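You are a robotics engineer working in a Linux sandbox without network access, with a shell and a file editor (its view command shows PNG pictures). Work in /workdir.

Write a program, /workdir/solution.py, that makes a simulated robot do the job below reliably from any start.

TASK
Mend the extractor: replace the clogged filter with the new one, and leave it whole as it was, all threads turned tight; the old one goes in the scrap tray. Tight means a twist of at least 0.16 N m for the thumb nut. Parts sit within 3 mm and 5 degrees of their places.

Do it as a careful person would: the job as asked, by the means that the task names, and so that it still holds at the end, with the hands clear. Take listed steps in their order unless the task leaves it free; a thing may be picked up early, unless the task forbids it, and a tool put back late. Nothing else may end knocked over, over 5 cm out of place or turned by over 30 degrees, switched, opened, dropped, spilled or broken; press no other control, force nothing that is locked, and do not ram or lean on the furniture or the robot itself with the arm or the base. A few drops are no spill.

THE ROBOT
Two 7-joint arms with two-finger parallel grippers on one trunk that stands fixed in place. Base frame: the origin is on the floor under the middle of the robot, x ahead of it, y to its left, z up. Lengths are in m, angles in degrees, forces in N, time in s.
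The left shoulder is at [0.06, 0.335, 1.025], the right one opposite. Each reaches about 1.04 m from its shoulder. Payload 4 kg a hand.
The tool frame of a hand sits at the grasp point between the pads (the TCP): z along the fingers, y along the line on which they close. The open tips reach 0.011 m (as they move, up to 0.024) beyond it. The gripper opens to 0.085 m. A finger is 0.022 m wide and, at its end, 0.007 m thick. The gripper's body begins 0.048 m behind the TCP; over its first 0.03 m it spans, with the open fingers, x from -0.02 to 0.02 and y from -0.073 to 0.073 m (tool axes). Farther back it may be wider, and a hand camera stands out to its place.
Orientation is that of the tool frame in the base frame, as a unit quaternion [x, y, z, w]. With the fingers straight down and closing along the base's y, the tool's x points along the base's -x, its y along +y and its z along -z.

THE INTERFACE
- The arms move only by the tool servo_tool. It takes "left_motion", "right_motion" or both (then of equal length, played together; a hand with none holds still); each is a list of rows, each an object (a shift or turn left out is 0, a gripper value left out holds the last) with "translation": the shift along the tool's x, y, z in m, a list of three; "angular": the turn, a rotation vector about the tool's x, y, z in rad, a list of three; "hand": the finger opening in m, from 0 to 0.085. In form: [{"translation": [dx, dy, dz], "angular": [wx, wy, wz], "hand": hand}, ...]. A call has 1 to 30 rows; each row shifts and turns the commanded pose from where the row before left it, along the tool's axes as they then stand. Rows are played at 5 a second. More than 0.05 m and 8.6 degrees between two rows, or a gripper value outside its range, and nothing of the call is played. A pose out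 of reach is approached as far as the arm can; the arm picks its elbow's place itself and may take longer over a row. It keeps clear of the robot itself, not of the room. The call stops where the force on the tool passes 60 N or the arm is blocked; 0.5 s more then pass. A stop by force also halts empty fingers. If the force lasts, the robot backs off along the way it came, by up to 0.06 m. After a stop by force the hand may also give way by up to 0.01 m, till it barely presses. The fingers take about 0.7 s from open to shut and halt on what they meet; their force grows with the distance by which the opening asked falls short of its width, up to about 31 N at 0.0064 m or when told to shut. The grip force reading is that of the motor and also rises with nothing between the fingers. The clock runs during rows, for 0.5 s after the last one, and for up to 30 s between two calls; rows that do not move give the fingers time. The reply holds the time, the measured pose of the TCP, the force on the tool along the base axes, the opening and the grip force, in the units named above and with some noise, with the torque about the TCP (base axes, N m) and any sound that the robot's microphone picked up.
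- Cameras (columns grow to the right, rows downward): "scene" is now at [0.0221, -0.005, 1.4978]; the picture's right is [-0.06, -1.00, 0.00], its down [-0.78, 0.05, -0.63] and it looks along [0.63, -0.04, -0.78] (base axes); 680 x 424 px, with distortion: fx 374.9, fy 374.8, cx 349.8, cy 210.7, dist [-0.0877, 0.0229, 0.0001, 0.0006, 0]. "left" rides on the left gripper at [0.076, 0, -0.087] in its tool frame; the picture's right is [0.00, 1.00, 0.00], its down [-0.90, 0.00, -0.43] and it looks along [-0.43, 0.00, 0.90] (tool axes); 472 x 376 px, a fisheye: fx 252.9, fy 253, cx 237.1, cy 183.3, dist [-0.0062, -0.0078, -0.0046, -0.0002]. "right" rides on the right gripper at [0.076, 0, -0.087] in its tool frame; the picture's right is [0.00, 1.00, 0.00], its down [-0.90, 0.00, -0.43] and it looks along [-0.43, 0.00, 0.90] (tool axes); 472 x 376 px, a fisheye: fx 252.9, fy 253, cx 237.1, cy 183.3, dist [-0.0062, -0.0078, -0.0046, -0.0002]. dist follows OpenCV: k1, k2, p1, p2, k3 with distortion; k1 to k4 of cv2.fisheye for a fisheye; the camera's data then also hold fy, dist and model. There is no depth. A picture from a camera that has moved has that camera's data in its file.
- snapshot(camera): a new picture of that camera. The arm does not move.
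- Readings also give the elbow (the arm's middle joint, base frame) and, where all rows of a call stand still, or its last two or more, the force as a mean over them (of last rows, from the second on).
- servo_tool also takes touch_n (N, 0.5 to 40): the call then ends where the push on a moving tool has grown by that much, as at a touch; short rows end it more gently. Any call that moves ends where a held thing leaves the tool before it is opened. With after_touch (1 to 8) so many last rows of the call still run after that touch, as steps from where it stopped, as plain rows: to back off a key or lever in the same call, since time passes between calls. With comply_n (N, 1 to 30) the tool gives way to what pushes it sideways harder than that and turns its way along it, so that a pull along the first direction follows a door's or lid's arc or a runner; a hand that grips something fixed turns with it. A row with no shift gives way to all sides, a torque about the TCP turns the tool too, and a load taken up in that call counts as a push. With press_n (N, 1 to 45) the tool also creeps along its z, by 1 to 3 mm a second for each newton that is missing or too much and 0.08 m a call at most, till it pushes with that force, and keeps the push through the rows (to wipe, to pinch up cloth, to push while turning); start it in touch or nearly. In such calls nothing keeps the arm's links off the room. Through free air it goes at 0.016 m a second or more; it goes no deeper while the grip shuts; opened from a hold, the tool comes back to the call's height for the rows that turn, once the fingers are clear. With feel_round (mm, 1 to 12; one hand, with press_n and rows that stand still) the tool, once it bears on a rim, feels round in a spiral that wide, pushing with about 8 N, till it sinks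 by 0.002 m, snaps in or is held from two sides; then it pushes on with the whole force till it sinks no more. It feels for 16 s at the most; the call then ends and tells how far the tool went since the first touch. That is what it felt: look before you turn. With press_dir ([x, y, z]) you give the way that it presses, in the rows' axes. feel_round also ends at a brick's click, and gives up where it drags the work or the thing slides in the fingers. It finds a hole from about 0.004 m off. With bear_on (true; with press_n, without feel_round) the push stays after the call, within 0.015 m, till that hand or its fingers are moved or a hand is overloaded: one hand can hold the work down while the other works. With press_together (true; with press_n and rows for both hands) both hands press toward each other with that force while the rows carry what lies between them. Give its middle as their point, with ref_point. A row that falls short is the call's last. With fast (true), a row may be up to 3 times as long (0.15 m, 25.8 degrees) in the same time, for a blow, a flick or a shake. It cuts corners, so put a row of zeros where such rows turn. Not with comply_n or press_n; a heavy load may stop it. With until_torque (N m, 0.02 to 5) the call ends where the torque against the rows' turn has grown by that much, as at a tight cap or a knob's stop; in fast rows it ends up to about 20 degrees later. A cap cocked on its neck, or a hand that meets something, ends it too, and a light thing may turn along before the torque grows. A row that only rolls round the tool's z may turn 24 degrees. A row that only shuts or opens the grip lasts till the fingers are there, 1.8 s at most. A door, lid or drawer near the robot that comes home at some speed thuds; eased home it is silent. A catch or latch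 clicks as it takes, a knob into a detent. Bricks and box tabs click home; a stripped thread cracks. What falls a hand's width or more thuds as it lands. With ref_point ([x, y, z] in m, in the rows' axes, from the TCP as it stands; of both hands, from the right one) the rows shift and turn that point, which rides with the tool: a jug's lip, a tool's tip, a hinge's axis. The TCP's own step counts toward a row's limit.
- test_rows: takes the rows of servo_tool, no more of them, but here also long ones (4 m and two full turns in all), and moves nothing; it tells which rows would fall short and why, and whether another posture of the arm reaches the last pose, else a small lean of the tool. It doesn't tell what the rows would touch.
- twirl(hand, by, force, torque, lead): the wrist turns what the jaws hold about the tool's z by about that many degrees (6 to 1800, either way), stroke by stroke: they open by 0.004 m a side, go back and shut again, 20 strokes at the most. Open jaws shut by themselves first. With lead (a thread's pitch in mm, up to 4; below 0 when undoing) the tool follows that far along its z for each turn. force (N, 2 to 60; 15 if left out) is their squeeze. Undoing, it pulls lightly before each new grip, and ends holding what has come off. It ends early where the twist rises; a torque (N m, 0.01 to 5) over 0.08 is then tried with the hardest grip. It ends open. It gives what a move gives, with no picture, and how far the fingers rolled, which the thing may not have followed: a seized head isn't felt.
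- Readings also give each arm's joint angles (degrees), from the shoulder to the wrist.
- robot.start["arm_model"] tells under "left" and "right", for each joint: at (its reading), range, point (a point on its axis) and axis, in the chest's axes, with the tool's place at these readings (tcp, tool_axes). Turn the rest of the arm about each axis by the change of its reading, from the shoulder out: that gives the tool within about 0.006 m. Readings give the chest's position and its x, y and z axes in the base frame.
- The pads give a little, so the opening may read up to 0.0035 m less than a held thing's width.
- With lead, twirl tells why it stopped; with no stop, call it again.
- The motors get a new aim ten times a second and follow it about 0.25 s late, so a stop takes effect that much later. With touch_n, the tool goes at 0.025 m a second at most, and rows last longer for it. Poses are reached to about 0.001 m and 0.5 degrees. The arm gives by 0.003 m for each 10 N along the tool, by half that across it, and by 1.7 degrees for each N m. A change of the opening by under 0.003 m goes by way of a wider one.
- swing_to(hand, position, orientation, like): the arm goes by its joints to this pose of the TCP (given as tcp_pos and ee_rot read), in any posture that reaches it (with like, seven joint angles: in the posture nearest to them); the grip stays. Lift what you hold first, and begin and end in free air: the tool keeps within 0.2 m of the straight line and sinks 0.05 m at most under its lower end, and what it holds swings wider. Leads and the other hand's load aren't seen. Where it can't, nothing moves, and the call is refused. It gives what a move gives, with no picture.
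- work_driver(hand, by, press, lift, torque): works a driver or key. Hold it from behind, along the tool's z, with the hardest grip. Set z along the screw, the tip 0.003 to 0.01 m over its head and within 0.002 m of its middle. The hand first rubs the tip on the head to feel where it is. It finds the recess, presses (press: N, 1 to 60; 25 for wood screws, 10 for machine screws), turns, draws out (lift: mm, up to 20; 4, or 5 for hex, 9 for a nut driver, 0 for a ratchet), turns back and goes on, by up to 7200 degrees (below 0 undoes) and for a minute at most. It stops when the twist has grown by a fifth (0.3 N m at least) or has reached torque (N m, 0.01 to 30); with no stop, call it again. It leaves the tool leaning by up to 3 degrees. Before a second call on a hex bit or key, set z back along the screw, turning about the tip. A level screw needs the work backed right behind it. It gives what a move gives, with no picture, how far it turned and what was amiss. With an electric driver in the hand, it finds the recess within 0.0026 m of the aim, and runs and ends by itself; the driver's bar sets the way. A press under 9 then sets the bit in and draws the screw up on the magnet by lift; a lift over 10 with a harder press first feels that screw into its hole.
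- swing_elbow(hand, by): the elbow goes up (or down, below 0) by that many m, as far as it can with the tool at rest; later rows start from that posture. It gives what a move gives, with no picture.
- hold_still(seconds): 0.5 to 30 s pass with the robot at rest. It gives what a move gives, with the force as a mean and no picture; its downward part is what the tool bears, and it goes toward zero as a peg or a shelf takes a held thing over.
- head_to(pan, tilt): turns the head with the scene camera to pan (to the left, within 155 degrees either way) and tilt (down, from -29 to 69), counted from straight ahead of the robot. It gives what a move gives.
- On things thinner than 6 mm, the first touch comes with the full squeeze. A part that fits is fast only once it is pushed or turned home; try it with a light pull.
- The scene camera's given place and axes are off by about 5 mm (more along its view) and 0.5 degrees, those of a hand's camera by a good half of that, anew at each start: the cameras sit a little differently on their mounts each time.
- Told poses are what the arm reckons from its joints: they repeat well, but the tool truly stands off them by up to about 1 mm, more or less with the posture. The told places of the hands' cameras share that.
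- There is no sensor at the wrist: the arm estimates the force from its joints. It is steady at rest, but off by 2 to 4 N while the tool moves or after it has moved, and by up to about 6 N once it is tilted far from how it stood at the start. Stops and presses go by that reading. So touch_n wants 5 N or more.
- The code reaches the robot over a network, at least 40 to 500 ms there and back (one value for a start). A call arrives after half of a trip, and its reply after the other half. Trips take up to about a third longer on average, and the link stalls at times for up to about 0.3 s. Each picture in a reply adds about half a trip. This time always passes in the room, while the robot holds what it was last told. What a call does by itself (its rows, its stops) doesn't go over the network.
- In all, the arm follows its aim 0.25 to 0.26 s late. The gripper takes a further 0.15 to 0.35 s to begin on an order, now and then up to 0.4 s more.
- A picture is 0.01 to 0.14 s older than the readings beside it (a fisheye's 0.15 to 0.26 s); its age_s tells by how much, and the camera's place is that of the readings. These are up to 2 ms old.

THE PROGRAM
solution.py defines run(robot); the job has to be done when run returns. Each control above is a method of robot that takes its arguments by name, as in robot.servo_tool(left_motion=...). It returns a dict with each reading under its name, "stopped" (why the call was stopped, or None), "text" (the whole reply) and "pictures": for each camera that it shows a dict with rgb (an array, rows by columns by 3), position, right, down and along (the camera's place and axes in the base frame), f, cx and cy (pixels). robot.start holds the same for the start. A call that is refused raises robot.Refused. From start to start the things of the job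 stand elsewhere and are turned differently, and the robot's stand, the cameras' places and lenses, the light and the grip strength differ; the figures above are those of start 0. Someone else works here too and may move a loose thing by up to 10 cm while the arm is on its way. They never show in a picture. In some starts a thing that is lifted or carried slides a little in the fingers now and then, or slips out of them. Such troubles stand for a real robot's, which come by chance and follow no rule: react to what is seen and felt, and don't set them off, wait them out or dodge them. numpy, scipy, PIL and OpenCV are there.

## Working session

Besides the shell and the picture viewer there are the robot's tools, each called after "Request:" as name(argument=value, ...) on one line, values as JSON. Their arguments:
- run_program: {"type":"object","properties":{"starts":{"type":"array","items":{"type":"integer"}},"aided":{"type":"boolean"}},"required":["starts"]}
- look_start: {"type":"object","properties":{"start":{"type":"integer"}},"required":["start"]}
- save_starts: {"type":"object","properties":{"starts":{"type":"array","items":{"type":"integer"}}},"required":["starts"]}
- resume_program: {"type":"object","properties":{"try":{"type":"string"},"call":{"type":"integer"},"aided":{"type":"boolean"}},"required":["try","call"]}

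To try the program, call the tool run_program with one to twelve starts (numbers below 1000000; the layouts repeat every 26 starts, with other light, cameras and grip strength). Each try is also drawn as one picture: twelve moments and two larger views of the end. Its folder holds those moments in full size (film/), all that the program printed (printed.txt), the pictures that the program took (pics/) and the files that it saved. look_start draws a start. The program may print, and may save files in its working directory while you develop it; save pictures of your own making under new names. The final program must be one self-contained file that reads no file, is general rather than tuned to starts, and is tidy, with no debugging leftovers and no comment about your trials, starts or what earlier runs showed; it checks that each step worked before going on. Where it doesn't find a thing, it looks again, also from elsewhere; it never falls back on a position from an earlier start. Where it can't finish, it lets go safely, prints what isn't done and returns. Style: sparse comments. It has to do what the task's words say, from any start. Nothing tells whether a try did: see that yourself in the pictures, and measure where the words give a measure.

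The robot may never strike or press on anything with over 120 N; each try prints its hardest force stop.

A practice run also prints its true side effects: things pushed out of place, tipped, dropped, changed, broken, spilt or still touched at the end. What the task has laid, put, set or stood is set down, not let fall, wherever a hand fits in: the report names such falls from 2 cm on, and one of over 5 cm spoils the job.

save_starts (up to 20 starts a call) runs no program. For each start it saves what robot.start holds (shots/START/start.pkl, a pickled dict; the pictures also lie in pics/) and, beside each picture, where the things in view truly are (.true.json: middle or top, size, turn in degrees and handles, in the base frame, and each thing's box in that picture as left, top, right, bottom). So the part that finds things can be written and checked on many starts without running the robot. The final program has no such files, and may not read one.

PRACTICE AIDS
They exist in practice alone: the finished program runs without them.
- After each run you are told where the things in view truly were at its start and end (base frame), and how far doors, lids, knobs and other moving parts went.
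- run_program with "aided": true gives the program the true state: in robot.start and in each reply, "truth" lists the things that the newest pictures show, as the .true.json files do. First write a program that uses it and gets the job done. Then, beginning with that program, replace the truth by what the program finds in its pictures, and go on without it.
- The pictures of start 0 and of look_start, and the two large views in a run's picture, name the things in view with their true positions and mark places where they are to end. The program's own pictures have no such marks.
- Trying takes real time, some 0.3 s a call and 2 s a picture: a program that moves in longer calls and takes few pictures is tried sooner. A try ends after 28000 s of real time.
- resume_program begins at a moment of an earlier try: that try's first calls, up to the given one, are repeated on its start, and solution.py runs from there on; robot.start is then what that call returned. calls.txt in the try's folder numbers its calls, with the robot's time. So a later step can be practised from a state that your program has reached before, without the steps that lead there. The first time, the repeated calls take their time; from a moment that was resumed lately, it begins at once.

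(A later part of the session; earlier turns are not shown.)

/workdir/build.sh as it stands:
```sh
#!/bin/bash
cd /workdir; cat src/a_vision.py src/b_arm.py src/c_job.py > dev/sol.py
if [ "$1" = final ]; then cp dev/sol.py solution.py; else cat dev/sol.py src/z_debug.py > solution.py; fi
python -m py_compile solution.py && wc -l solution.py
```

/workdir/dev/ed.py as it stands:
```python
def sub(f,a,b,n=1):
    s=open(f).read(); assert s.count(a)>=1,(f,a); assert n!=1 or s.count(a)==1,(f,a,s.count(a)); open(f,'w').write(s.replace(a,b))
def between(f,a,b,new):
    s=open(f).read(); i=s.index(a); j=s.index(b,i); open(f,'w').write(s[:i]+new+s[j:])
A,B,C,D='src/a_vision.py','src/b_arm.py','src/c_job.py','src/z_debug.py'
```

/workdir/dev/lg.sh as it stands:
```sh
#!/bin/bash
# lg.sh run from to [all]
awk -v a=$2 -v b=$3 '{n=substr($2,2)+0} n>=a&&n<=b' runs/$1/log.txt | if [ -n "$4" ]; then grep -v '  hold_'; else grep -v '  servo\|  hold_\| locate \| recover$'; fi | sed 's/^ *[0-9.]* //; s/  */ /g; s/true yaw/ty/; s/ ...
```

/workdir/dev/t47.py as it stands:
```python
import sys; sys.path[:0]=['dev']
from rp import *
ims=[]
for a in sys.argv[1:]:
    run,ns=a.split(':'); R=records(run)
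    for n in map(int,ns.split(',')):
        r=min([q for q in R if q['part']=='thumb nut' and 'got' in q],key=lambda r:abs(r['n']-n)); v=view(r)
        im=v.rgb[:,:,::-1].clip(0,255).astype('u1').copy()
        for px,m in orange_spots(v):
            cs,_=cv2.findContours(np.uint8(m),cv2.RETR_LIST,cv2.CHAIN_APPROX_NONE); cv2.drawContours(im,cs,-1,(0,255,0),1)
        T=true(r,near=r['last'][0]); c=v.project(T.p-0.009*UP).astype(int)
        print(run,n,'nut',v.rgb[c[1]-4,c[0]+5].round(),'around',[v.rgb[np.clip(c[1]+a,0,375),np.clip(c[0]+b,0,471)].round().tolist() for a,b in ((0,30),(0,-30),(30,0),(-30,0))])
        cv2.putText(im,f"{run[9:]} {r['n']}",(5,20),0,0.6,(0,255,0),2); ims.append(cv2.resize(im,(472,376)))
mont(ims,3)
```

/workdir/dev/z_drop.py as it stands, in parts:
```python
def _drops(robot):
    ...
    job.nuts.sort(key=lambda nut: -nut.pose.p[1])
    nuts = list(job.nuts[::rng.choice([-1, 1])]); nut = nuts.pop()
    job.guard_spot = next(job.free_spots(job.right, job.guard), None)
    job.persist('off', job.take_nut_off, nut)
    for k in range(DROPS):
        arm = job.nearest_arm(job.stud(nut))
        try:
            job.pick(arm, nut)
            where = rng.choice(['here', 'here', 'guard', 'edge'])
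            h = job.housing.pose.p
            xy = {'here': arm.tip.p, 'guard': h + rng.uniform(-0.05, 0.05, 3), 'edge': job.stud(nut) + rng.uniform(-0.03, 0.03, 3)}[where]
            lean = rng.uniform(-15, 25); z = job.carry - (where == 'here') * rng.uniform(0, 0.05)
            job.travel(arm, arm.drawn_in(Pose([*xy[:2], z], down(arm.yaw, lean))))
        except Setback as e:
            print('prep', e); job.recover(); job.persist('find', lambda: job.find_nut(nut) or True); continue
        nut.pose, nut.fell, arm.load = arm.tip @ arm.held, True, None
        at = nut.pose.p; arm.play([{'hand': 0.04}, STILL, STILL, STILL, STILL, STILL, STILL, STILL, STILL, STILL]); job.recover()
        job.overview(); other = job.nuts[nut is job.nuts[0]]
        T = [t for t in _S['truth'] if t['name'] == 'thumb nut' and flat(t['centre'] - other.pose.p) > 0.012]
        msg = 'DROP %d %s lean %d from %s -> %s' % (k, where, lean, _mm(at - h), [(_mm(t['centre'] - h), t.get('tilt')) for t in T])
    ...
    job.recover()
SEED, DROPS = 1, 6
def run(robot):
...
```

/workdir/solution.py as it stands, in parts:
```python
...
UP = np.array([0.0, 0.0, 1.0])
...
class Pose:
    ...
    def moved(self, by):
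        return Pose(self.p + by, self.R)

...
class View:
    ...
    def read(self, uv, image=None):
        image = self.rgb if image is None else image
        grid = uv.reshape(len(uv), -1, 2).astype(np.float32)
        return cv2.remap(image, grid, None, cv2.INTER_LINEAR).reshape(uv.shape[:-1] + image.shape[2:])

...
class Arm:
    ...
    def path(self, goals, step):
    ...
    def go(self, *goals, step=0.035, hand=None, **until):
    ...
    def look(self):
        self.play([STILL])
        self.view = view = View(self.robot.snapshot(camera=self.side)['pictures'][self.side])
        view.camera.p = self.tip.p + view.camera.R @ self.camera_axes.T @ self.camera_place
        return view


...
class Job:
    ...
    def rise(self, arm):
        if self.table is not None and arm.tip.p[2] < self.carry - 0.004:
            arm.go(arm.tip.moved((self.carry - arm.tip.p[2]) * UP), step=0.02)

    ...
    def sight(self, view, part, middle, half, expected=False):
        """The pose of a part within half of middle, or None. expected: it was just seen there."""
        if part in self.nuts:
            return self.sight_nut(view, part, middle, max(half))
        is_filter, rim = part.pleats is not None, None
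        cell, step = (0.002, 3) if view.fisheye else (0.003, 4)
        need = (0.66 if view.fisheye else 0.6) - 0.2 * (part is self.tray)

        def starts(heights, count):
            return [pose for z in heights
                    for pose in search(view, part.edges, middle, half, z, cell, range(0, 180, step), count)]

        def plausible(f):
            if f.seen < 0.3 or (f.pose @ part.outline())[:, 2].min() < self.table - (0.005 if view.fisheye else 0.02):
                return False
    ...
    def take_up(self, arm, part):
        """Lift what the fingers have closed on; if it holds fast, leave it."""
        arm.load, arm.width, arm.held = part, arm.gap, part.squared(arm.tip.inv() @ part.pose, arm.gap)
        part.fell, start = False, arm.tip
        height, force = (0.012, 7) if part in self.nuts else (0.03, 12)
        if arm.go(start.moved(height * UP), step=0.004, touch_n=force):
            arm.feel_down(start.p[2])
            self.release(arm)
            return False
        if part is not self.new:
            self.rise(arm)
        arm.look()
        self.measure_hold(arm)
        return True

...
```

```bash
cd /workdir && python - <<'E'
import sys; sys.path[:0]=['dev']
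from ed import *
sub(C,'''        if part is not self.new:
            self.rise(arm)
        arm.look()''','''        if part in self.nuts:
            arm.go(start.moved(0.038 * UP), step=0.02)
        elif part is not self.new:
            self.rise(arm)
        arm.look()''')
s=open('dev/z_drop.py').read()
s=s.replace("where = rng.choice(['here', 'here', 'guard', 'edge'])","where = rng.choice(['wall', 'wall', 'guard', 'edge', 'tray'] if arm is job.left else ['wall', 'wall', 'guard', 'edge'])")
s=s.replace("xy = {'here': arm.tip.p,","xy = {'tray': job.tray.pose.p + rng.uniform(-0.06, 0.06, 3), 'wall': h + ([-0.095, arm.sign * rng.uniform(0, 0.07), 0] if arm is job.left else [rng.uniform(-0.06, 0.06), -0.112, 0]),")
s=s.replace("z = job.carry - (where == 'here') * rng.uniform(0, 0.05)","z = job.carry - 0.02 * (where in ('wall', 'tray'))")
s=s.replace("SEED, DROPS = 1, 6","SEED, DROPS = 2, 6")
open('dev/z_drop.py','w').write(s)
E
./build.sh; cat dev/z_drop.py >> solution.py
```

```text
1626 solution.py
```

Request:
run_program(starts=[3,9,14,20], aided=true)

```text
start 3: the program ran to its end; ended at 1616 s after 841 calls; force stops 0; side effects: none; picture: runs/022_start3/film.png
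truly, at the start (base frame, m): new filter middle [0.611, -0.206, 0.752], turned 24.0 degrees; filter guard middle [0.698, -0.005, 0.83], turned -90.0 degrees; thumb nut middle [0.698, 0.068, 0.831], turned -90.0 degrees; thumb nut middle [0.698, -0.078, 0.831], turned -90.0 degrees; clogged filter middle [0.698, -0.005, 0.804], turned -90.0 degrees; scrap top [0.651, 0.186, 0.744], turned -82.0 degrees; scrap tray middle [0.651, 0.186, 0.755], turned -82.0 degrees; pink mailer left inner wall middle [0.648, -0.44, 0.741], turned to -0.0 degrees (shut 90.0, open 0.0); pink mailer left front ear middle [0.57, -0.51, 0.741], turned to -0.0 degrees (shut 90.0, open 0.0); pink mailer left wall top middle [0.648, -0.47, 0.741], turned to -0.0 degrees (shut 90.0, open 0.0); green lead middle [0.573, 0.472, 0.742]; pink mailer left outer wall middle [0.648, -0.501, 0.741], turned to -0.0 degrees (shut 90.0, open 0.0); fume extractor middle [0.698, -0.005, 0.787], turned -90.0 degrees; red lead middle [0.673, 0.472, 0.742]
truly, at the end (base frame, m): new filter middle [0.611, -0.206, 0.752], turned 24.0 degrees; filter guard middle [0.698, -0.005, 0.83], turned -90.0 degrees; thumb nut middle [0.718, -0.147, 0.749], turned -166.0 degrees; thumb nut middle [0.698, -0.078, 0.831], turned -90.0 degrees; clogged filter middle [0.698, -0.005, 0.804], turned -90.0 degrees; scrap top [0.652, 0.186, 0.744], turned -82.0 degrees; fume extractor middle [0.698, -0.005, 0.787], turned -90.0 degrees; leaflet middle [0.982, -0.011, 0.873], turned -75.0 degrees; green lead middle [0.573, 0.472, 0.742]; pink mailer left inner wall middle [0.648, -0.44, 0.741], turned to -0.0 degrees (shut 90.0, open 0.0); green plug middle [0.551, 0.594, 0.746], turned -86.0 degrees; pink mailer left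 wall top middle [0.648, -0.47, 0.741], turned to -0.0 degrees (shut 90.0, open 0.0); scrap tray middle [0.652, 0.186, 0.755], turned -82.0 degrees; green plug middle [0.595, 0.594, 0.746], turned -98.0 degrees; red lead middle [0.673, 0.472, 0.742]; pink mailer left outer wall middle [0.648, -0.501, 0.741], turned to -0.0 degrees (shut 90.0, open 0.0)
truly, parts that move: pink mailer left inner wall turns from 90 (shut) to 0 (open) degrees: -0 at the start, -0 to -0 on the way, -0 at the end; pink mailer left front ear turns from 90 (shut) to 0 (open) degrees: -0 at the start, -0 to -0 on the way, -0 at the end; pink mailer left wall top turns from 90 (shut) to 0 (open) degrees: -0 at the start, -0 to -0 on the way, -0 at the end; pink mailer left outer wall turns from 90 (shut) to 0 (open) degrees: -0 at the start, -0 to -0 on the way, -0 at the end; pink mailer front wall turns from 90 (shut) to 0 (open) degrees: 0 at the start, 0 to 0 on the way, 0 at the end; pink mailer left back ear turns from 90 (shut) to 0 (open) degrees: 0 at the start, 0 to 0 on the way, 0 at the end; pink mailer left lid wing turns from 90 (shut) to 0 (open) degrees: 0 at the start, 0 to 0 on the way, 0 at the end; pink mailer back wall turns from 90 (shut) to 0 (open) degrees: -0 at the start, -0 to -0 on the way, -0 at the end
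Done: find the parts.
Done: calibrate the right camera.
Done: calibrate the left camera.
Done: off.
DROP 0 tray lean 4 from [-81.3, 246.5, 52.6] -> [([28.0, 193.1, -61.4], 90)]
  trouble the fingers do not get down beside the thumb nut
  trouble the thumb nut is no longer there
   True False 414 s [([-159.0, 86.1, -69.4], 0)]
DROP 1 edge lean -9 from [-3.3, 53.9, 72.3] -> [([20.0, 34.1, 12.6], 0)]
   True False 44 s [([-155.0, 82.1, -69.4], 0)]
DROP 2 wall lean 16 from [-93.5, 23.8, 52.3] -> [([-157.0, -21.9, -69.4], 180)]
  trouble the thumb nut does not come to stand upright
  trouble the thumb nut does not come to stand upright
  trouble the thumb nut does not come to stand upright
   False False 836 s [([20.0, -141.9, -69.4], 0)]

start 9: the program ran to its end; ended at 1018 s after 518 calls; force stops 0; side effects: fx nut1 on the floor; picture: runs/022_start9/film.png
truly, at the start (base frame, m): new filter middle [0.603, -0.299, 0.752], turned 10.0 degrees; filter guard middle [0.648, -0.055, 0.83], turned -90.0 degrees; thumb nut middle [0.648, 0.018, 0.831], turned -90.0 degrees; thumb nut middle [0.648, -0.128, 0.831], turned -90.0 degrees; clogged filter middle [0.648, -0.055, 0.804], turned -90.0 degrees; scrap top [0.687, 0.148, 0.744], turned -85.0 degrees; scrap tray middle [0.687, 0.148, 0.755], turned -85.0 degrees; fume extractor middle [0.648, -0.055, 0.787], turned -90.0 degrees; green lead middle [0.523, 0.422, 0.742]; red lead middle [0.623, 0.422, 0.742]; pink mailer left inner wall middle [0.598, -0.49, 0.741], turned to -0.0 degrees (shut 90.0, open 0.0); pink mailer left wall top middle [0.598, -0.52, 0.741], turned to -0.0 degrees (shut 90.0, open 0.0); pink mailer left front ear middle [0.52, -0.56, 0.741], turned to -0.0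 degrees (shut 90.0, open 0.0); pink mailer left outer wall middle [0.598, -0.551, 0.741], turned to -0.0 degrees (shut 90.0, open 0.0)
truly, at the end (base frame, m): new filter middle [0.603, -0.299, 0.752], turned 10.0 degrees; filter guard middle [0.648, -0.055, 0.83], turned -90.0 degrees; thumb nut middle [0.549, 0.066, 0.749], turned 16.0 degrees; clogged filter middle [0.648, -0.055, 0.804], turned -90.0 degrees; scrap top [0.687, 0.148, 0.744], turned -85.0 degrees; scrap tray middle [0.687, 0.148, 0.755], turned -85.0 degrees; fume extractor middle [0.648, -0.055, 0.787], turned -90.0 degrees; pink mailer left front ear middle [0.52, -0.56, 0.741], turned to -0.0 degrees (shut 90.0, open 0.0); pink mailer left inner wall middle [0.598, -0.49, 0.741], turned to -0.0 degrees (shut 90.0, open 0.0); pink mailer left wall top middle [0.598, -0.52, 0.741], turned to -0.0 degrees (shut 90.0, open 0.0); green lead middle [0.523, 0.422, 0.742]; red lead middle [0.623, 0.422, 0.742]; pink mailer left outer wall middle [0.598, -0.551, 0.741], turned to -0.0 degrees (shut 90.0, open 0.0); pink mailer front wall middle [0.519, -0.665, 0.741], turned to 0.0 degrees (shut 90.0, open 0.0); pink mailer left back ear middle [0.676, -0.56, 0.741], turned to 0.0 degrees (shut 90.0, open 0.0); pink mailer middle [0.598, -0.665, 0.741], turned -90.0 degrees
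truly, parts that move: pink mailer left inner wall turns from 90 (shut) to 0 (open) degrees: -0 at the start, -0 to -0 on the way, -0 at the end; pink mailer left wall top turns from 90 (shut) to 0 (open) degrees: -0 at the start, -0 to -0 on the way, -0 at the end; pink mailer left front ear turns from 90 (shut) to 0 (open) degrees: -0 at the start, -0 to -0 on the way, -0 at the end; pink mailer left outer wall turns from 90 (shut) to 0 (open) degrees: -0 at the start, -0 to -0 on the way, -0 at the end; pink mailer front wall turns from 90 (shut) to 0 (open) degrees: 0 at the start, 0 to 0 on the way, 0 at the end; pink mailer left back ear turns from 90 (shut) to 0 (open) degrees: 0 at the start, 0 to 0 on the way, 0 at the end; pink mailer left lid wing turns from 90 (shut) to 0 (open) degrees: 0 at the start, 0 to 0 on the way, 0 at the end
Done: find the parts.
Done: calibrate the right camera.
Done: calibrate the left camera.
Done: off.
DROP 0 edge lean 19 from [-17.4, -81.8, 71.4] -> [([51.1, -137.7, -69.3], 0)]
   True False 47 s [([52.1, -148.7, -69.3], 0)]
DROP 1 wall lean 4 from [12.8, -113.8, 53.4] -> [([16.1, -118.7, -69.3], 180)]
   True False 95 s [([54.1, -154.7, -69.3], 0)]
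DROP 2 guard lean 18 from [-43.9, -48.4, 72.0] -> [([-43.9, -41.7, 12.7], 0)]
   True False 38 s [([52.1, -149.7, -69.3], 0)]
DROP 3 wall lean 24 from [-53.7, -119.2, 52.4] -> [([-957.9, 723.3, -805.3], 90)]
  trouble the thumb nut is not to be seen
  trouble the thumb nut is not to be seen
  trouble the thumb nut is not to be seen
   False False 66 s []
Done: off.
DROP 4 guard lean 19 from [-29.4, 12.9, 71.1] -> [([-22.2, -15.9, 15.7], 105), ([-957.2, 723.1, -805.3], 90)]
  trouble the thumb nut is not seen in the fingers
While clearing the right hand: the thumb nut is not seen in the fingers
While clearing the right hand: the thumb nut is not seen in the fingers
   True False 163 s [([-101.2, 123.1, -69.3], 0)]
DROP 5 edge lean -7 from [10.4, 59.8, 71.9] -> [([10.8, 61.1, 12.7], 0)]
   True False 44 s [([-99.2, 121.1, -69.3], 0)]

start 14: the program ran to its end; ended at 772 s after 445 calls; force stops 0; side effects: none; picture: runs/022_start14/film.png
truly, at the start (base frame, m): new filter middle [0.693, -0.258, 0.752], turned -148.0 degrees; filter guard middle [0.698, -0.055, 0.83], turned -90.0 degrees; thumb nut middle [0.698, 0.018, 0.831], turned -90.0 degrees; thumb nut middle [0.698, -0.128, 0.831], turned -90.0 degrees; clogged filter middle [0.698, -0.055, 0.804], turned -90.0 degrees; scrap top [0.679, 0.134, 0.744], turned -93.0 degrees; scrap tray middle [0.679, 0.134, 0.755], turned -93.0 degrees; fume extractor middle [0.698, -0.055, 0.787], turned -90.0 degrees; pink mailer left inner wall middle [0.648, -0.49, 0.741], turned to -0.0 degrees (shut 90.0, open 0.0); pink mailer left front ear middle [0.57, -0.56, 0.741], turned to -0.0 degrees (shut 90.0, open 0.0); pink mailer left wall top middle [0.648, -0.52, 0.741], turned to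 -0.0 degrees (shut 90.0, open 0.0); green lead middle [0.573, 0.422, 0.742]
truly, at the end (base frame, m): new filter middle [0.693, -0.258, 0.752], turned -148.0 degrees; filter guard middle [0.698, -0.056, 0.83], turned -90.0 degrees; thumb nut middle [0.698, 0.017, 0.831], turned -90.0 degrees; thumb nut middle [0.75, -0.357, 0.749], turned -97.0 degrees; clogged filter middle [0.698, -0.056, 0.804], turned -90.0 degrees; scrap top [0.679, 0.134, 0.744], turned -93.0 degrees; pink mailer left inner wall middle [0.648, -0.49, 0.741], turned to -0.0 degrees (shut 90.0, open 0.0); pink mailer left wall top middle [0.648, -0.52, 0.741], turned to -0.0 degrees (shut 90.0, open 0.0); pink mailer left back ear middle [0.726, -0.56, 0.741], turned to 0.0 degrees (shut 90.0, open 0.0); pink mailer left lid wing middle [0.807, -0.567, 0.741], turned to 0.0 degrees (shut 90.0, open 0.0); pink mailer left outer wall middle [0.648, -0.551, 0.741], turned to -0.0 degrees (shut 90.0, open 0.0); pink mailer left front ear middle [0.57, -0.56, 0.741], turned to -0.0 degrees (shut 90.0, open 0.0); pink mailer back wall middle [0.727, -0.665, 0.741], turned to -0.0 degrees (shut 90.0, open 0.0); pink mailer lid middle [0.806, -0.665, 0.741], turned to -0.0 degrees (shut 90.0, open 0.0); green lead middle [0.573, 0.422, 0.742]; pink mailer middle [0.648, -0.665, 0.741], turned -90.0 degrees
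truly, parts that move: pink mailer left inner wall turns from 90 (shut) to 0 (open) degrees: -0 at the start, -0 to -0 on the way, -0 at the end; pink mailer left front ear turns from 90 (shut) to 0 (open) degrees: -0 at the start, -0 to -0 on the way, -0 at the end; pink mailer left wall top turns from 90 (shut) to 0 (open) degrees: -0 at the start, -0 to -0 on the way, -0 at the end; pink mailer left outer wall turns from 90 (shut) to 0 (open) degrees: -0 at the start, -0 to -0 on the way, -0 at the end; pink mailer front wall turns from 90 (shut) to 0 (open) degrees: 0 at the start, 0 to 0 on the way, 0 at the end; pink mailer left back ear turns from 90 (shut) to 0 (open) degrees: 0 at the start, 0 to 0 on the way, 0 at the end; pink mailer left lid wing turns from 90 (shut) to 0 (open) degrees: 0 at the start, 0 to 0 on the way, 0 at the end; pink mailer back wall turns from 90 (shut) to 0 (open) degrees: -0 at the start, -0 to -0 on the way, -0 at the end
Done: find the parts.
Done: calibrate the right camera.
Done: calibrate the left camera.
Done: off.
DROP 0 edge lean -7 from [-7.6, -74.7, 72.5] -> [([-38.1, -81.1, 12.2], 180)]
   True False 85 s [([48.9, -306.1, -69.8], 0)]
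DROP 1 guard lean 3 from [14.5, -25.6, 72.4] -> [([4.9, -26.1, 10.2], 28)]
   True False 95 s [([51.9, -302.1, -69.8], 0)]
DROP 2 guard lean -4 from [20.1, -56.2, 72.7] -> [([32.9, -54.1, 13.2], 51)]
   True False 47 s [([50.9, -302.1, -69.8], 0)]
DROP 3 wall lean -4 from [-45.1, -110.8, 51.7] -> [([-41.1, -114.1, -69.8], 0)]
  trouble the thumb nut is no longer there
  trouble the thumb nut is no longer there
   True False 62 s [([51.9, -302.1, -69.8], 0)]
DROP 4 edge lean 3 from [-29.0, -48.4, 73.5] -> [([-30.1, -45.1, 12.2], 0)]
   True False 36 s [([51.9, -301.1, -69.8], 0)]
DROP 5 edge lean 0 from [-13.9, -101.7, 73.2] -> [([-25.1, -107.1, -69.8], 0)]
   True False 60 s [([51.9, -302.1, -69.8], 0)]

start 20: the program ran to its end; ended at 773 s after 341 calls; force stops 0; side effects: fx nut0 on the floor; fx nut1 on the floor; picture: runs/022_start20/film.png
truly, at the start (base frame, m): new filter middle [0.593, -0.23, 0.752], turned -35.0 degrees; filter guard middle [0.648, -0.005, 0.83], turned -90.0 degrees; thumb nut middle [0.648, 0.068, 0.831], turned -90.0 degrees; thumb nut middle [0.648, -0.078, 0.831], turned -90.0 degrees; clogged filter middle [0.648, -0.005, 0.804], turned -90.0 degrees; scrap top [0.601, 0.204, 0.744], turned -79.0 degrees; scrap tray middle [0.601, 0.204, 0.755], turned -79.0 degrees; fume extractor middle [0.648, -0.005, 0.787], turned -90.0 degrees; pink mailer left inner wall middle [0.598, -0.44, 0.741], turned to -0.0 degrees (shut 90.0, open 0.0); pink mailer left wall top middle [0.598, -0.47, 0.741], turned to -0.0 degrees (shut 90.0, open 0.0); pink mailer left front ear middle [0.52, -0.51, 0.741], turned to -0.0 degrees (shut 90.0, open 0.0); pink mailer left outer wall middle [0.598, -0.501, 0.741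], turned to -0.0 degrees (shut 90.0, open 0.0); pink mailer left back ear middle [0.676, -0.51, 0.741], turned to 0.0 degrees (shut 90.0, open 0.0)
truly, at the end (base frame, m): new filter middle [0.593, -0.23, 0.752], turned -35.0 degrees; filter guard middle [0.647, -0.005, 0.83], turned -90.0 degrees; thumb nut middle [0.436, 0.405, 0.013], turned 0.0 degrees; thumb nut middle [0.409, 0.44, 0.009], turned -92.0 degrees; clogged filter middle [0.647, -0.005, 0.804], turned -90.0 degrees; scrap top [0.601, 0.204, 0.744], turned -79.0 degrees; green lead middle [0.523, 0.472, 0.742]; green plug middle [0.501, 0.594, 0.746], turned -86.0 degrees; red lead middle [0.623, 0.472, 0.742]; green plug middle [0.545, 0.594, 0.746], turned -98.0 degrees; red plug middle [0.601, 0.594, 0.746], turned -82.0 degrees; red plug middle [0.645, 0.594, 0.746], turned -96.0 degrees; pink mailer left front ear middle [0.52, -0.51, 0.741], turned to -0.0 degrees (shut 90.0, open 0.0); pink mailer left inner wall middle [0.598, -0.44, 0.741], turned to -0.0 degrees (shut 90.0, open 0.0); pink mailer left wall top middle [0.598, -0.47, 0.741], turned to -0.0 degrees (shut 90.0, open 0.0); scrap tray middle [0.601, 0.204, 0.755], turned -79.0 degrees
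truly, parts that move: pink mailer left inner wall turns from 90 (shut) to 0 (open) degrees: -0 at the start, -0 to -0 on the way, -0 at the end; pink mailer left wall top turns from 90 (shut) to 0 (open) degrees: -0 at the start, -0 to -0 on the way, -0 at the end; pink mailer left front ear turns from 90 (shut) to 0 (open) degrees: -0 at the start, -0 to -0 on the way, -0 at the end; pink mailer left outer wall turns from 90 (shut) to 0 (open) degrees: -0 at the start, -0 to -0 on the way, -0 at the end; pink mailer left back ear turns from 90 (shut) to 0 (open) degrees: 0 at the start, 0 to 0 on the way, 0 at the end; pink mailer front wall turns from 90 (shut) to 0 (open) degrees: 0 at the start, 0 to 0 on the way, 0 at the end; pink mailer back wall turns from 90 (shut) to 0 (open) degrees: -0 at the start, -0 to -0 on the way, -0 at the end; pink mailer right front ear turns from 90 (shut) to 0 (open) degrees: -0 at the start, -0 to -0 on the way, -0 at the end
Done: find the parts.
Done: calibrate the right camera.
Done: calibrate the left camera.
Done: off.
prep the thumb nut is no longer there
Done: find.
DROP 1 wall lean 23 from [-89.1, 25.6, 51.5] -> [([-102.2, 8.7, -64.9], 90)]
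  trouble the left arm does not get where it should
While clearing the left hand: the left arm does not get where it should
While clearing the left hand: the left arm does not get where it should
  trouble the thumb nut is not to be seen
  trouble the thumb nut is not to be seen
   False False 202 s []
Done: off.
DROP 2 guard lean -10 from [5.5, 16.6, 72.4] -> [([-227.7, 410.2, -804.8], 90), ([18.3, 50.2, 13.2], 179)]
  trouble the left arm does not get where it should
While clearing the left hand: the left arm does not get where it should
While clearing the left hand: the left arm does not get where it should
  trouble the thumb nut is not to be seen
  trouble the thumb nut is not to be seen
   False False 144 s [([-211.7, 410.2, -804.8], 90)]
```

```bash
cd /workdir && grep -n '!!\|DROP' runs/022_start20/log.txt | cut -c1-130; n=$(grep -m1 'DROP 1' runs/022_start20/log.txt | awk '{print substr($2,2)}'); W=250 dev/lg.sh 022_start20 $n $((n+50)) all | grep -v 'release\|take_up\|hover' | sed 's/tz [-0-9.]* //; s/f \[[^]]*\] //; s/left hand out of reach, approached as far as the arm can/OOR/' | cut -c1-200
```

```text
69: 208.1 #72 !! pick Setback('the thumb nut is no longer there')
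95: 253.1 #96 DROP 1 wall lean 23 from [-89.1, 25.6, 51.5] -> [([-102.2, 8.7, -64.9], 90)]
144: 343.6 #140 !! hover Setback('the left arm does not get where it should')
153: 358.9 #145 !! hover Setback('the left arm does not get where it should')
161: 374.1 #150 !! hover Setback('the left arm does not get where it should')
189: 435.6 #181 !! locate Setback('the thumb nut is not to be seen')
205: 455.1 #199 !! locate Setback('the thumb nut is not to be seen')
267: 628.3 #262 DROP 2 guard lean -10 from [5.5, 16.6, 72.4] -> [([-227.7, 410.2, -804.8], 90), ([18.3, 50.2, 13.2], 179)]
294: 666.9 #286 !! hover Setback('the left arm does not get where it should')
303: 681.5 #291 !! hover Setback('the left arm does not get where it should')
311: 697.2 #296 !! hover Setback('the left arm does not get where it should')
336: 752.9 #323 !! locate Setback('the thumb nut is not to be seen')
352: 772.3 #341 !! locate Setback('the thumb nut is not to be seen')
#96 DROP 1 wall lean 23 from [-89.1, 25.6, 51.5] -> [([-102.2, 8.7, -64.9], 90)]
#96 find_nut nut
#96 locate left nut
#97 servo l 13 [558.8, 30.3, 874.0] q3,7 -19.5 58.4 gap 0.0853 0.0 
#99 sight nut [548.2, -5.0, 752.7] y-80.5 t91.8 ['0.77/1.00'] others ['0.61', '0.59'] 136 ERR [0.7, -0.1, 0.0] ty -172.0 tilt 90
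#99 pick right nut
#100 servo l 13 [419.3, 399.4, 999.3] q3,7 -13.8 98.3 gap 0.0853 0.0 
#101 servo r 14 [549.1, 2.0, 875.5] q3,7 -12.0 -38.9 gap 0.048 0.1 
#102 servo r 12 {'touch_n': 12} [548.8, 1.4, 774.5] q3,7 -9.7 -43.9 gap 0.048 0.0 
#104 sight nut [546.6, -5.9, 752.8] y-80.2 t87.9 ['0.82/1.00'] others ['0.52', '0.50'] 79 ERR [-0.9, -1.0, -0.5] ty -172.0 tilt 90
#105 servo r 2 [548.2, 0.6, 773.8] q3,7 -9.8 -43.5 gap 0.048 0.0 
#106 servo r 3 [547.2, 0.8, 773.1] q3,7 -9.8 -43.6 gap 0.048 0.0 
#107 servo r 12 {'touch_n': 7} [547.6, 0.6, 746.7] q3,7 -8.6 -44.5 gap 0.048 0.1 
#108 servo r 1 [547.6, 0.6, 746.7] q3,7 -8.6 -44.5 gap 0.0184 32.5 
#109 servo r 5 {'touch_n': 7} [547.7, 0.4, 758.6] q3,7 -9.0 -44.0 gap 0.0184 32.5 
#110 servo r 3 [547.3, 1.1, 784.9] q3,7 -9.9 -42.9 gap 0.0184 32.8 
#112 hold nut change [-0.2, -0.1, 0.1] [-0.0, -0.0, 0.0] 0.64 76 [546.6, -8.3, 790.5] y-80.0 t89.9 ERR [0.1, -0.4, -1.5] ty 180.0 tilt 88
#112 set_down right [500.0, 74.8, 752.8] y78.2 t90.0 
#113 servo r 6 [546.7, 0.4, 875.9] q3,7 -12.3 -39.1 gap 0.0184 32.7 
#114 servo r 18 [491.1, 76.3, 781.0] q3,7 -32.0 26.8 gap 0.0184 32.9 
#116 hold nut change [-0.1, 0.1, -0.0] [-0.0, 0.0, 0.0] 0.69 76 [500.7, 75.2, 787.7] y-12.0 t89.8 ERR [0.7, -0.8, -1.3] ty 162.0 tilt 88
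#117 servo r 2 [490.4, 76.1, 766.3] q3,7 -31.8 27.3 gap 0.0184 32.1 
#118 servo r 11 {'touch_n': 6} [490.9, 76.4, 745.9] q3,7 -32.1 26.2 gap 0.0184 32.7 row 11 : touch 
#120 servo r 1 [490.9, 76.4, 745.9] q3,7 -32.1 26.2 gap 0.0316 0.2 
#121 servo r 8 [490.2, 75.6, 876.5] q3,7 -35.1 30.2 gap 0.0316 0.1 
#121 locate left nut
#122 servo r 16 [420.6, -400.4, 999.1] q3,7 -42.8 90.6 gap 0.0316 0.0 
#123 servo l 11 [499.2, 109.2, 875.2] q3,7 -20.6 64.8 gap 0.0853 0.1 
#125 sight nut [500.8, 78.4, 752.8] y0.4 t89.0 ['0.81/1.00'] others ['0.57', '0.56'] 23 ERR [0.8, 0.3, -0.3] ty 90.0 tilt 90
#125 pick left nut
#126 servo l 14 [494.6, 78.5, 876.0] q3,7 8.1 -26.1 gap 0.0472 0.0 
#127 servo l 12 {'touch_n': 12} [494.3, 78.4, 771.0] q3,7 6.6 -24.7 gap 0.0472 0.1 
#129 sight nut [500.0, 78.0, 752.7] y1.0 t90.5 ['0.81/1.00'] others ['0.56', '0.56'] 57 ERR [0.0, -0.2, -0.2] ty 90.0 tilt 90
#130 servo l 2 [494.7, 77.7, 772.1] q3,7 6.9 -25.4 gap 0.0472 0.1 
#131 servo l 3 [493.3, 78.1, 771.6] q3,7 6.8 -25.1 gap 0.0472 0.0 
#132 servo l 3 [493.7, 77.6, 771.2] q3,7 6.9 -25.4 gap 0.0472 0.2 
#133 servo l 12 {'touch_n': 7} [493.0, 77.8, 744.0] q3,7 6.5 -25.1 gap 0.0472 0.1 
#134 servo l 1 [493.2, 77.8, 744.2] q3,7 6.5 -25.1 gap 0.0252 32.7 
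#135 servo l 5 {'touch_n': 7} [494.2, 77.9, 756.6] q3,7 6.7 -25.2 gap 0.0252 32.7 
#136 servo l 3 [493.4, 78.1, 781.9] q3,7 7.0 -25.6 gap 0.0252 32.7 
#138 hold nut change [-0.1, 0.4, 0.0] [0.0, -0.3, -0.0] 0.75 1 [500.0, 77.9, 790.1] y1.0 t90.9 ERR [-0.0, -0.3, 0.2] ty 91.0 tilt 90
#138 set_down left [743.8, 284.7, 758.4] y179.9 t43.1 
#139 servo l 6 [493.2, 78.2, 876.5] q3,7 7.8 -26.8 gap 0.0252 32.7 
#140 servo l 24 [749.8, 285.3, 801.5] q3,7 -40.0 101.6 gap 0.0252 33.1 
#140 recover
#141 servo l 10 [747.6, 295.3, 949.8] q3,7 -41.8 93.5 gap 0.0252 32.8 
#142 swing l 0 {'by': 0.2} [747.7, 295.5, 950.1] q3,7 -41.8 93.6 gap 0.0252 32.3 [('OOR', 'row 1')]
#143 swing l 0 {'position': [0.42, 0.4, 1.024], 'like': [-1.5, 15.8, -33.3, 87.5, 8.7, 79.4, np.float64(60.000000000000014)], 'orientation': [-0.7071067811865475, 0.7071067811865477, 4.329780281177466
#144 servo l 1 [420.2, 400.3, 1000.0] q3,7 -27.6 95.1 gap 0.0252 32.6 
#144 set_down left [743.8, 284.7, 758.4] y179.9 t43.1 
#145 servo l 21 [749.3, 285.0, 801.5] q3,7 -32.2 104.0 gap 0.0252 32.5 
#146 servo l 10 [747.8, 295.4, 950.9] q3,7 -34.5 93.3 gap 0.0252 33.2 
```

```bash
cd /workdir && grep -B2 -h 'no longer there' runs/022_start20/log.txt runs/022_start14/log.txt runs/022_start3/log.txt | cut -c1-170; grep -B4 -h 'not seen in the' runs/022_start9/log.txt | cut -c1-170 | head -8
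```

```text
 207.2 #70     servo l 13 {'touch_n': 12} [540.4, 60.8, 765.6] q3,7 4.2 4.1 f [0.1, 0.5, 1.2] tz 0.12 gap 0.0472 0.0  
 208.1 #72   sight thumb nut None [] others ['0.68', '0.68'] 23 
 208.1 #72 !! pick Setback('the thumb nut is no longer there')
--
 558.0 #302     servo r 12 {'touch_n': 12} [656.0, -165.9, 768.7] q3,7 -55.3 54.5 f [-0.8, 1.4, 1.8] tz 0.27 gap 0.0476 0.1  
 558.8 #304   sight thumb nut None [] others ['0.62', '0.62'] 34 
 558.8 #304 !! pick Setback('the thumb nut is no longer there')
--
 570.1 #310     servo r 12 {'touch_n': 12} [657.9, -165.9, 768.5] q3,7 -51.2 38.0 f [-2.6, 1.9, 0.0] tz -0.09 gap 0.0473 0.0  
 570.9 #312   sight thumb nut None [] others ['0.62', '0.62'] 34 
 570.9 #312 !! pick Setback('the thumb nut is no longer there')
--
 470.2 #212     servo l 12 {'touch_n': 12} [582.6, 286.2, 771.9] q3,7 -7.6 78.8 f [-0.1, 1.6, -0.1] tz -0.07 gap 0.0481 0.0  
 471.1 #214   sight thumb nut None [] others ['0.46', '0.44'] 23 
 471.1 #214 !! pick Setback('the thumb nut is no longer there')
 816.0 #401 take_up right thumb nut
 817.9 #402     servo r 5 {'touch_n': 7} [628.5, -72.1, 833.5] q3,7 -35.6 15.3 f [0.4, 2.4, -0.1] tz -0.22 gap 0.026 30.9  
 819.3 #403     servo r 3  [629.4, -71.9, 860.6] q3,7 -35.9 16.3 f [0.8, 0.3, 0.2] tz -0.18 gap 0.026 30.8  
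 820.2 #405   hold thumb nut change [0.0, 0.0, 0.0] [0.0, 0.0, 0.0] 0.48 76 [630.2, -70.6, 876.2] y99.0 t20.5 ERR [1.6, -2.3, -5.2] true yaw 83.0 tilt 104
 820.2 #405 !! take_up Setback('the thumb nut is not seen in the fingers')
--
 822.0 #406 hover right [548.6, 66.5, 758.0] y-137.8 t0.4 
 823.2 #407     servo r 2  [629.0, -72.3, 875.3] q3,7 -36.0 16.8 f [0.0, 0.7, 0.6] tz -0.14 gap 0.026 31.3  
```

```bash
cd /workdir && grep -h '#140 \|#141 \|#145 \|#286 ' runs/022_start20/log.txt | cut -c1-420; grep -h '^ *140 \|^ *286 ' runs/022_start20/calls.txt | cut -c1-200; python dev/t47.py 022_start20:72 022_start14:304,312 022_start3:214 022_start9:392,399; W=170 dev/lg.sh 022_start9 380 402 | grep sight
```

```text
 343.6 #140     servo l 24  [749.8, 285.3, 801.5] q3,7 -40.0 101.6 f [-9.7, -3.8, 27.7] tz 1.26 gap 0.0252 33.1  
 343.6 #140 !! hover Setback('the left arm does not get where it should')
 343.6 #140 recover
 346.4 #141     servo l 10  [747.6, 295.3, 949.8] q3,7 -41.8 93.5 f [-1.7, 0.5, -2.3] tz 0.23 gap 0.0252 32.8  
 358.9 #145     servo l 21  [749.3, 285.0, 801.5] q3,7 -32.2 104.0 f [-11.0, -5.3, 27.2] tz 1.42 gap 0.0252 32.5  
 358.9 #145 !! hover Setback('the left arm does not get where it should')
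 666.9 #286     servo l 24  [514.4, -173.6, 876.8] q3,7 -15.7 71.2 f [0.6, 0.8, 0.9] tz 0.03 gap 0.0256 32.6  [('left hand out of reach, approached as far as the arm can', 'row 17 (row 17: the arm would meet the other arm; short by 0.013 m and 4.0 degrees)')]
 666.9 #286 !! hover Setback('the left arm does not get where it should')
 666.9 #286 recover
140 343.6 s servo_tool
286 666.9 s servo_tool
022_start20 72 nut [169. 100.  76.] around [[190.0, 173.0, 145.0], [65.0, 64.0, 61.0], [207.0, 189.0, 161.0], [148.0, 148.0, 144.0]]
022_start14 304 nut [101.  87.  88.] around [[53.0, 52.0, 44.0], [146.0, 143.0, 126.0], [111.0, 109.0, 96.0], [122.0, 131.0, 141.0]]
022_start14 312 nut [83. 47. 33.] around [[73.0, 72.0, 63.0], [167.0, 178.0, 191.0], [137.0, 133.0, 119.0], [130.0, 138.0, 151.0]]
022_start3 214 nut [117.  41.   8.] around [[182.0, 161.0, 128.0], [157.0, 136.0, 107.0], [70.0, 63.0, 49.0], [103.0, 88.0, 67.0]]
022_start9 392 nut [126.  53.  23.] around [[9.0, 8.0, 7.0], [26.0, 18.0, 12.0], [19.0, 14.0, 7.0], [64.0, 61.0, 57.0]]
022_start9 399 nut [126.  53.  23.] around [[9.0, 8.0, 7.0], [26.0, 18.0, 12.0], [19.0, 14.0, 7.0], [64.0, 61.0, 57.0]]
#380 sight nut [627.5, -66.3, 839.9] y96.1 t51.6 ['0.49/1.00'] others ['0.55', '0.54'] 23 ERR [2.3, -2.3, 0.3] ty 81.0 tilt 105
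#384 sight nut [636.7, -70.7, 835.3] y1.0 t93.5 ['0.44/1.00'] others ['0.47', '0.45'] 23 ERR [1.8, 0.1, 1.9] ty 81.0 tilt 105
#389 sight nut [624.8, -80.7, 835.0] y-101.7 t87.0 ['0.49/1.00'] others ['0.60', '0.58'] 57 ERR [0.6, -0.8, 0.6] ty 81.0 tilt 105
#394 sight nut [627.9, -69.3, 837.4] y102.5 t27.9 ['0.49/1.00'] others ['0.51', '0.49'] 46 ERR [2.7, -2.4, -4.5] ty 81.0 tilt 105
```

View /workdir/dev/m.png

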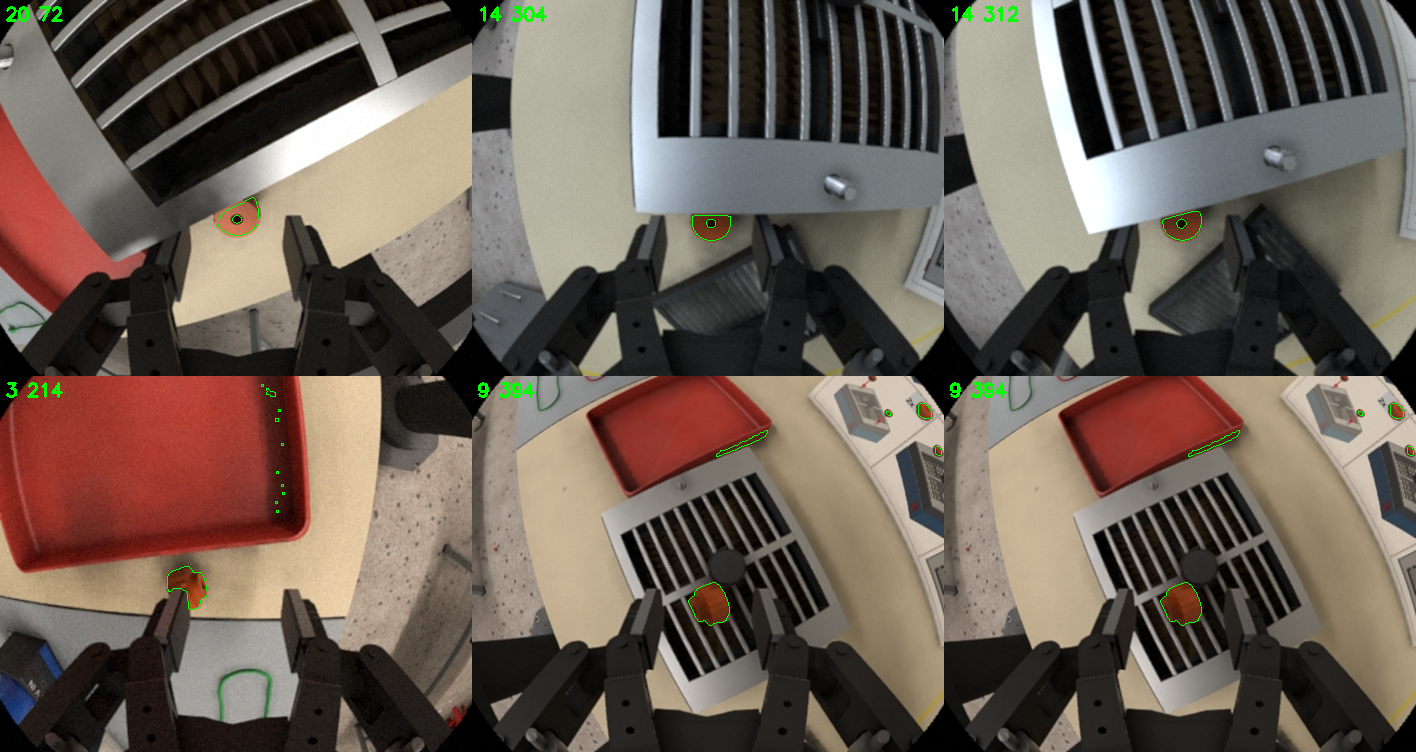

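```bash
cd /workdir && W=150 dev/lg.sh 022_start3 95 330 | grep 'sight\|!!\|set_down\|pick\|DROP' | sed "s/others \[[^]]*\] [0-9]*//; s/Setback//" | cut -c1-125 | head -60; ls runs/022_start20/pics | grep scene | head -3
```

```text
#96 sight nut [726.9, 182.4, 757.3] y-86.8 t28.2 ['0.59/1.00']  ERR [0.6, -1.4, -7.6] ty -24.0 tilt 90
#99 sight nut [729.5, 185.7, 760.1] y-6.1 t50.4 ['0.59/1.00']  ERR [-3.4, -1.5, -2.6] ty -24.0 tilt 90
#99 pick left nut
#103 sight nut [720.5, 189.0, 757.4] y83.1 t26.8 ['0.50/1.00']  ERR [-5.8, -3.0, -7.6] ty -24.0 tilt 90
#108 sight nut [728.7, 183.9, 759.8] y-47.9 t50.6 ['0.63/1.00']  ERR [-1.9, 1.0, -2.9] ty -24.0 tilt 90
#113 sight nut [727.3, 183.0, 760.1] y-57.6 t51.8 ['0.50/1.00']  ERR [-2.5, 0.9, -2.5] ty -24.0 tilt 90
#118 !! pick ('the fingers do not get down beside the nut')
#123 sight nut [729.6, 184.7, 760.0] y-22.3 t51.5 ['0.58/1.00']  ERR [-2.9, -0.6, -2.6] ty -24.0 tilt 90
#123 pick left nut
#127 sight nut [717.5, 191.2, 755.2] y155.5 t90.3 ['0.43/1.00']  ERR [-0.3, -0.6, -1.7] ty -24.0 tilt 90
#132 sight nut [722.3, 180.3, 755.5] y-114.1 t90.5 ['0.67/1.00']  ERR [-0.0, 0.5, -1.4] ty -24.0 tilt 90
#137 sight nut [720.6, 185.9, 760.2] y-172.6 t51.3 ['0.56/1.00']  ERR [1.6, -1.3, -2.4] ty -24.0 tilt 90
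#149 set_down left [588.7, 287.4, 757.5] y21.3 t64.6 
#163 sight nut [590.1, 286.5, 753.5] y14.6 t89.8 ['0.79/1.00']  ERR [-0.6, 0.2, 0.5] ty 105.0 tilt 90
#163 pick left nut
#167 sight nut [590.5, 287.4, 753.4] y14.4 t90.3 ['0.70/1.00']  ERR [-0.2, 1.1, 0.4] ty 105.0 tilt 90
#174 set_down left [590.6, 286.4, 753.5] y90.1 t90.0 
#186 sight nut [589.8, 284.3, 753.5] y-0.5 t90.7 ['0.87/1.00']  ERR [-0.2, -0.7, 0.6] ty 90.0 tilt 90
#186 pick left nut
#190 sight nut [590.6, 284.9, 753.4] y-0.4 t89.4 ['0.69/1.00']  ERR [0.6, -0.1, 0.3] ty 90.0 tilt 90
#199 set_down left [590.6, 286.4, 753.5] y77.6 t90.0 
#210 sight nut [589.0, 286.0, 753.5] y1.0 t90.5 ['0.82/1.00']  ERR [0.0, -0.2, 0.6] ty 90.0 tilt 90
#210 pick left nut
#214 sight nut None []  
#214 !! pick ('the nut is no longer there')
#219 sight nut [618.9, 293.4, 753.5] y18.3 t87.8 ['0.75/1.00']  ERR [0.4, -0.4, 0.1] ty 107.0 tilt 90
#222 sight nut [618.7, 293.1, 753.4] y17.0 t89.4 ['0.78/1.00']  ERR [0.1, -0.5, 0.4] ty 107.0 tilt 90
#222 pick left nut
#226 sight nut [619.1, 294.2, 753.3] y17.7 t89.5 ['0.73/1.00']  ERR [0.5, 0.4, 0.2] ty 107.0 tilt 90
#234 set_down left [590.6, 286.4, 753.5] y101.7 t90.0 
#245 sight nut [590.5, 283.5, 753.5] y-2.2 t89.5 ['0.82/1.00']  ERR [-0.5, -0.1, 0.4] ty 89.0 tilt 90
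#245 pick left nut
#249 sight nut [591.4, 284.1, 753.6] y-4.0 t86.5 ['0.73/1.00']  ERR [0.4, 0.7, 0.1] ty 89.0 tilt 90
#259 set_down left [590.6, 286.4, 753.5] y89.6 t90.0 
#270 sight nut [589.9, 273.2, 753.4] y-0.0 t90.0 ['0.82/1.00']  ERR [-0.1, 0.2, 0.4] ty -90.0 tilt 90
#270 pick left nut
#274 sight nut [590.2, 273.2, 753.5] y2.5 t90.8 ['0.87/1.00']  ERR [0.2, -0.2, 0.6] ty -90.0 tilt 90
#286 set_down left [590.6, 286.4, 753.5] y90.0 t90.0 
#297 sight nut [590.5, 296.0, 753.5] y-0.8 t89.5 ['0.85/1.00']  ERR [-0.5, 0.2, 0.4] ty -91.0 tilt 90
#297 pick left nut
#301 sight nut [591.0, 296.1, 753.5] y0.2 t90.6 ['0.89/1.00']  ERR [-0.0, 0.0, 0.6] ty -91.0 tilt 90
#308 set_down left [542.6, 76.6, 758.5] y0.1 t0.2 
#322 sight nut [538.2, 81.3, 758.5] y0.0 t0.0 ['0.87/1.00']  ERR [-0.8, 0.3, 0.5] ty -179.0 tilt 0
#322 pick left nut
#326 sight nut [539.1, 81.3, 758.5] y-0.0 t0.0 ['0.89/1.00']  ERR [0.1, 0.3, 0.5] ty -179.0 tilt 0
000_scene.json
000_scene.png
005_scene.json
```

```bash
cd /workdir && python - <<'E'
import cv2,glob
f=sorted(glob.glob('runs/022_start20/pics/*scene.png'))[1]; a=cv2.imread(f)
print(sorted(glob.glob('runs/022_start20/film/*'))[:14])
b=cv2.imread(sorted(glob.glob('runs/022_start20/film/*.png'))[5]); b=cv2.resize(b,(b.shape[1]*424//b.shape[0],424))
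import numpy as np; cv2.imwrite('dev/m.png',np.hstack([a,b]))
E
```

```text
['runs/022_start20/film/00_0s.png', 'runs/022_start20/film/01_26s.png', 'runs/022_start20/film/02_64s.png', 'runs/022_start20/film/03_100s.png', 'runs/022_start20/film/04_170s.png', 'runs/022_start20/film/05_215s.png', 'runs/022_start20/film/06_288s.png', 'runs/022_start20/film/07_359s.png', 'runs/022_start20/film/08_467s.png', 'runs/022_start20/film/09_598s.png', 'runs/022_start20/film/10_740s.png', 'runs/022_start20/film/11_773s.png']
```

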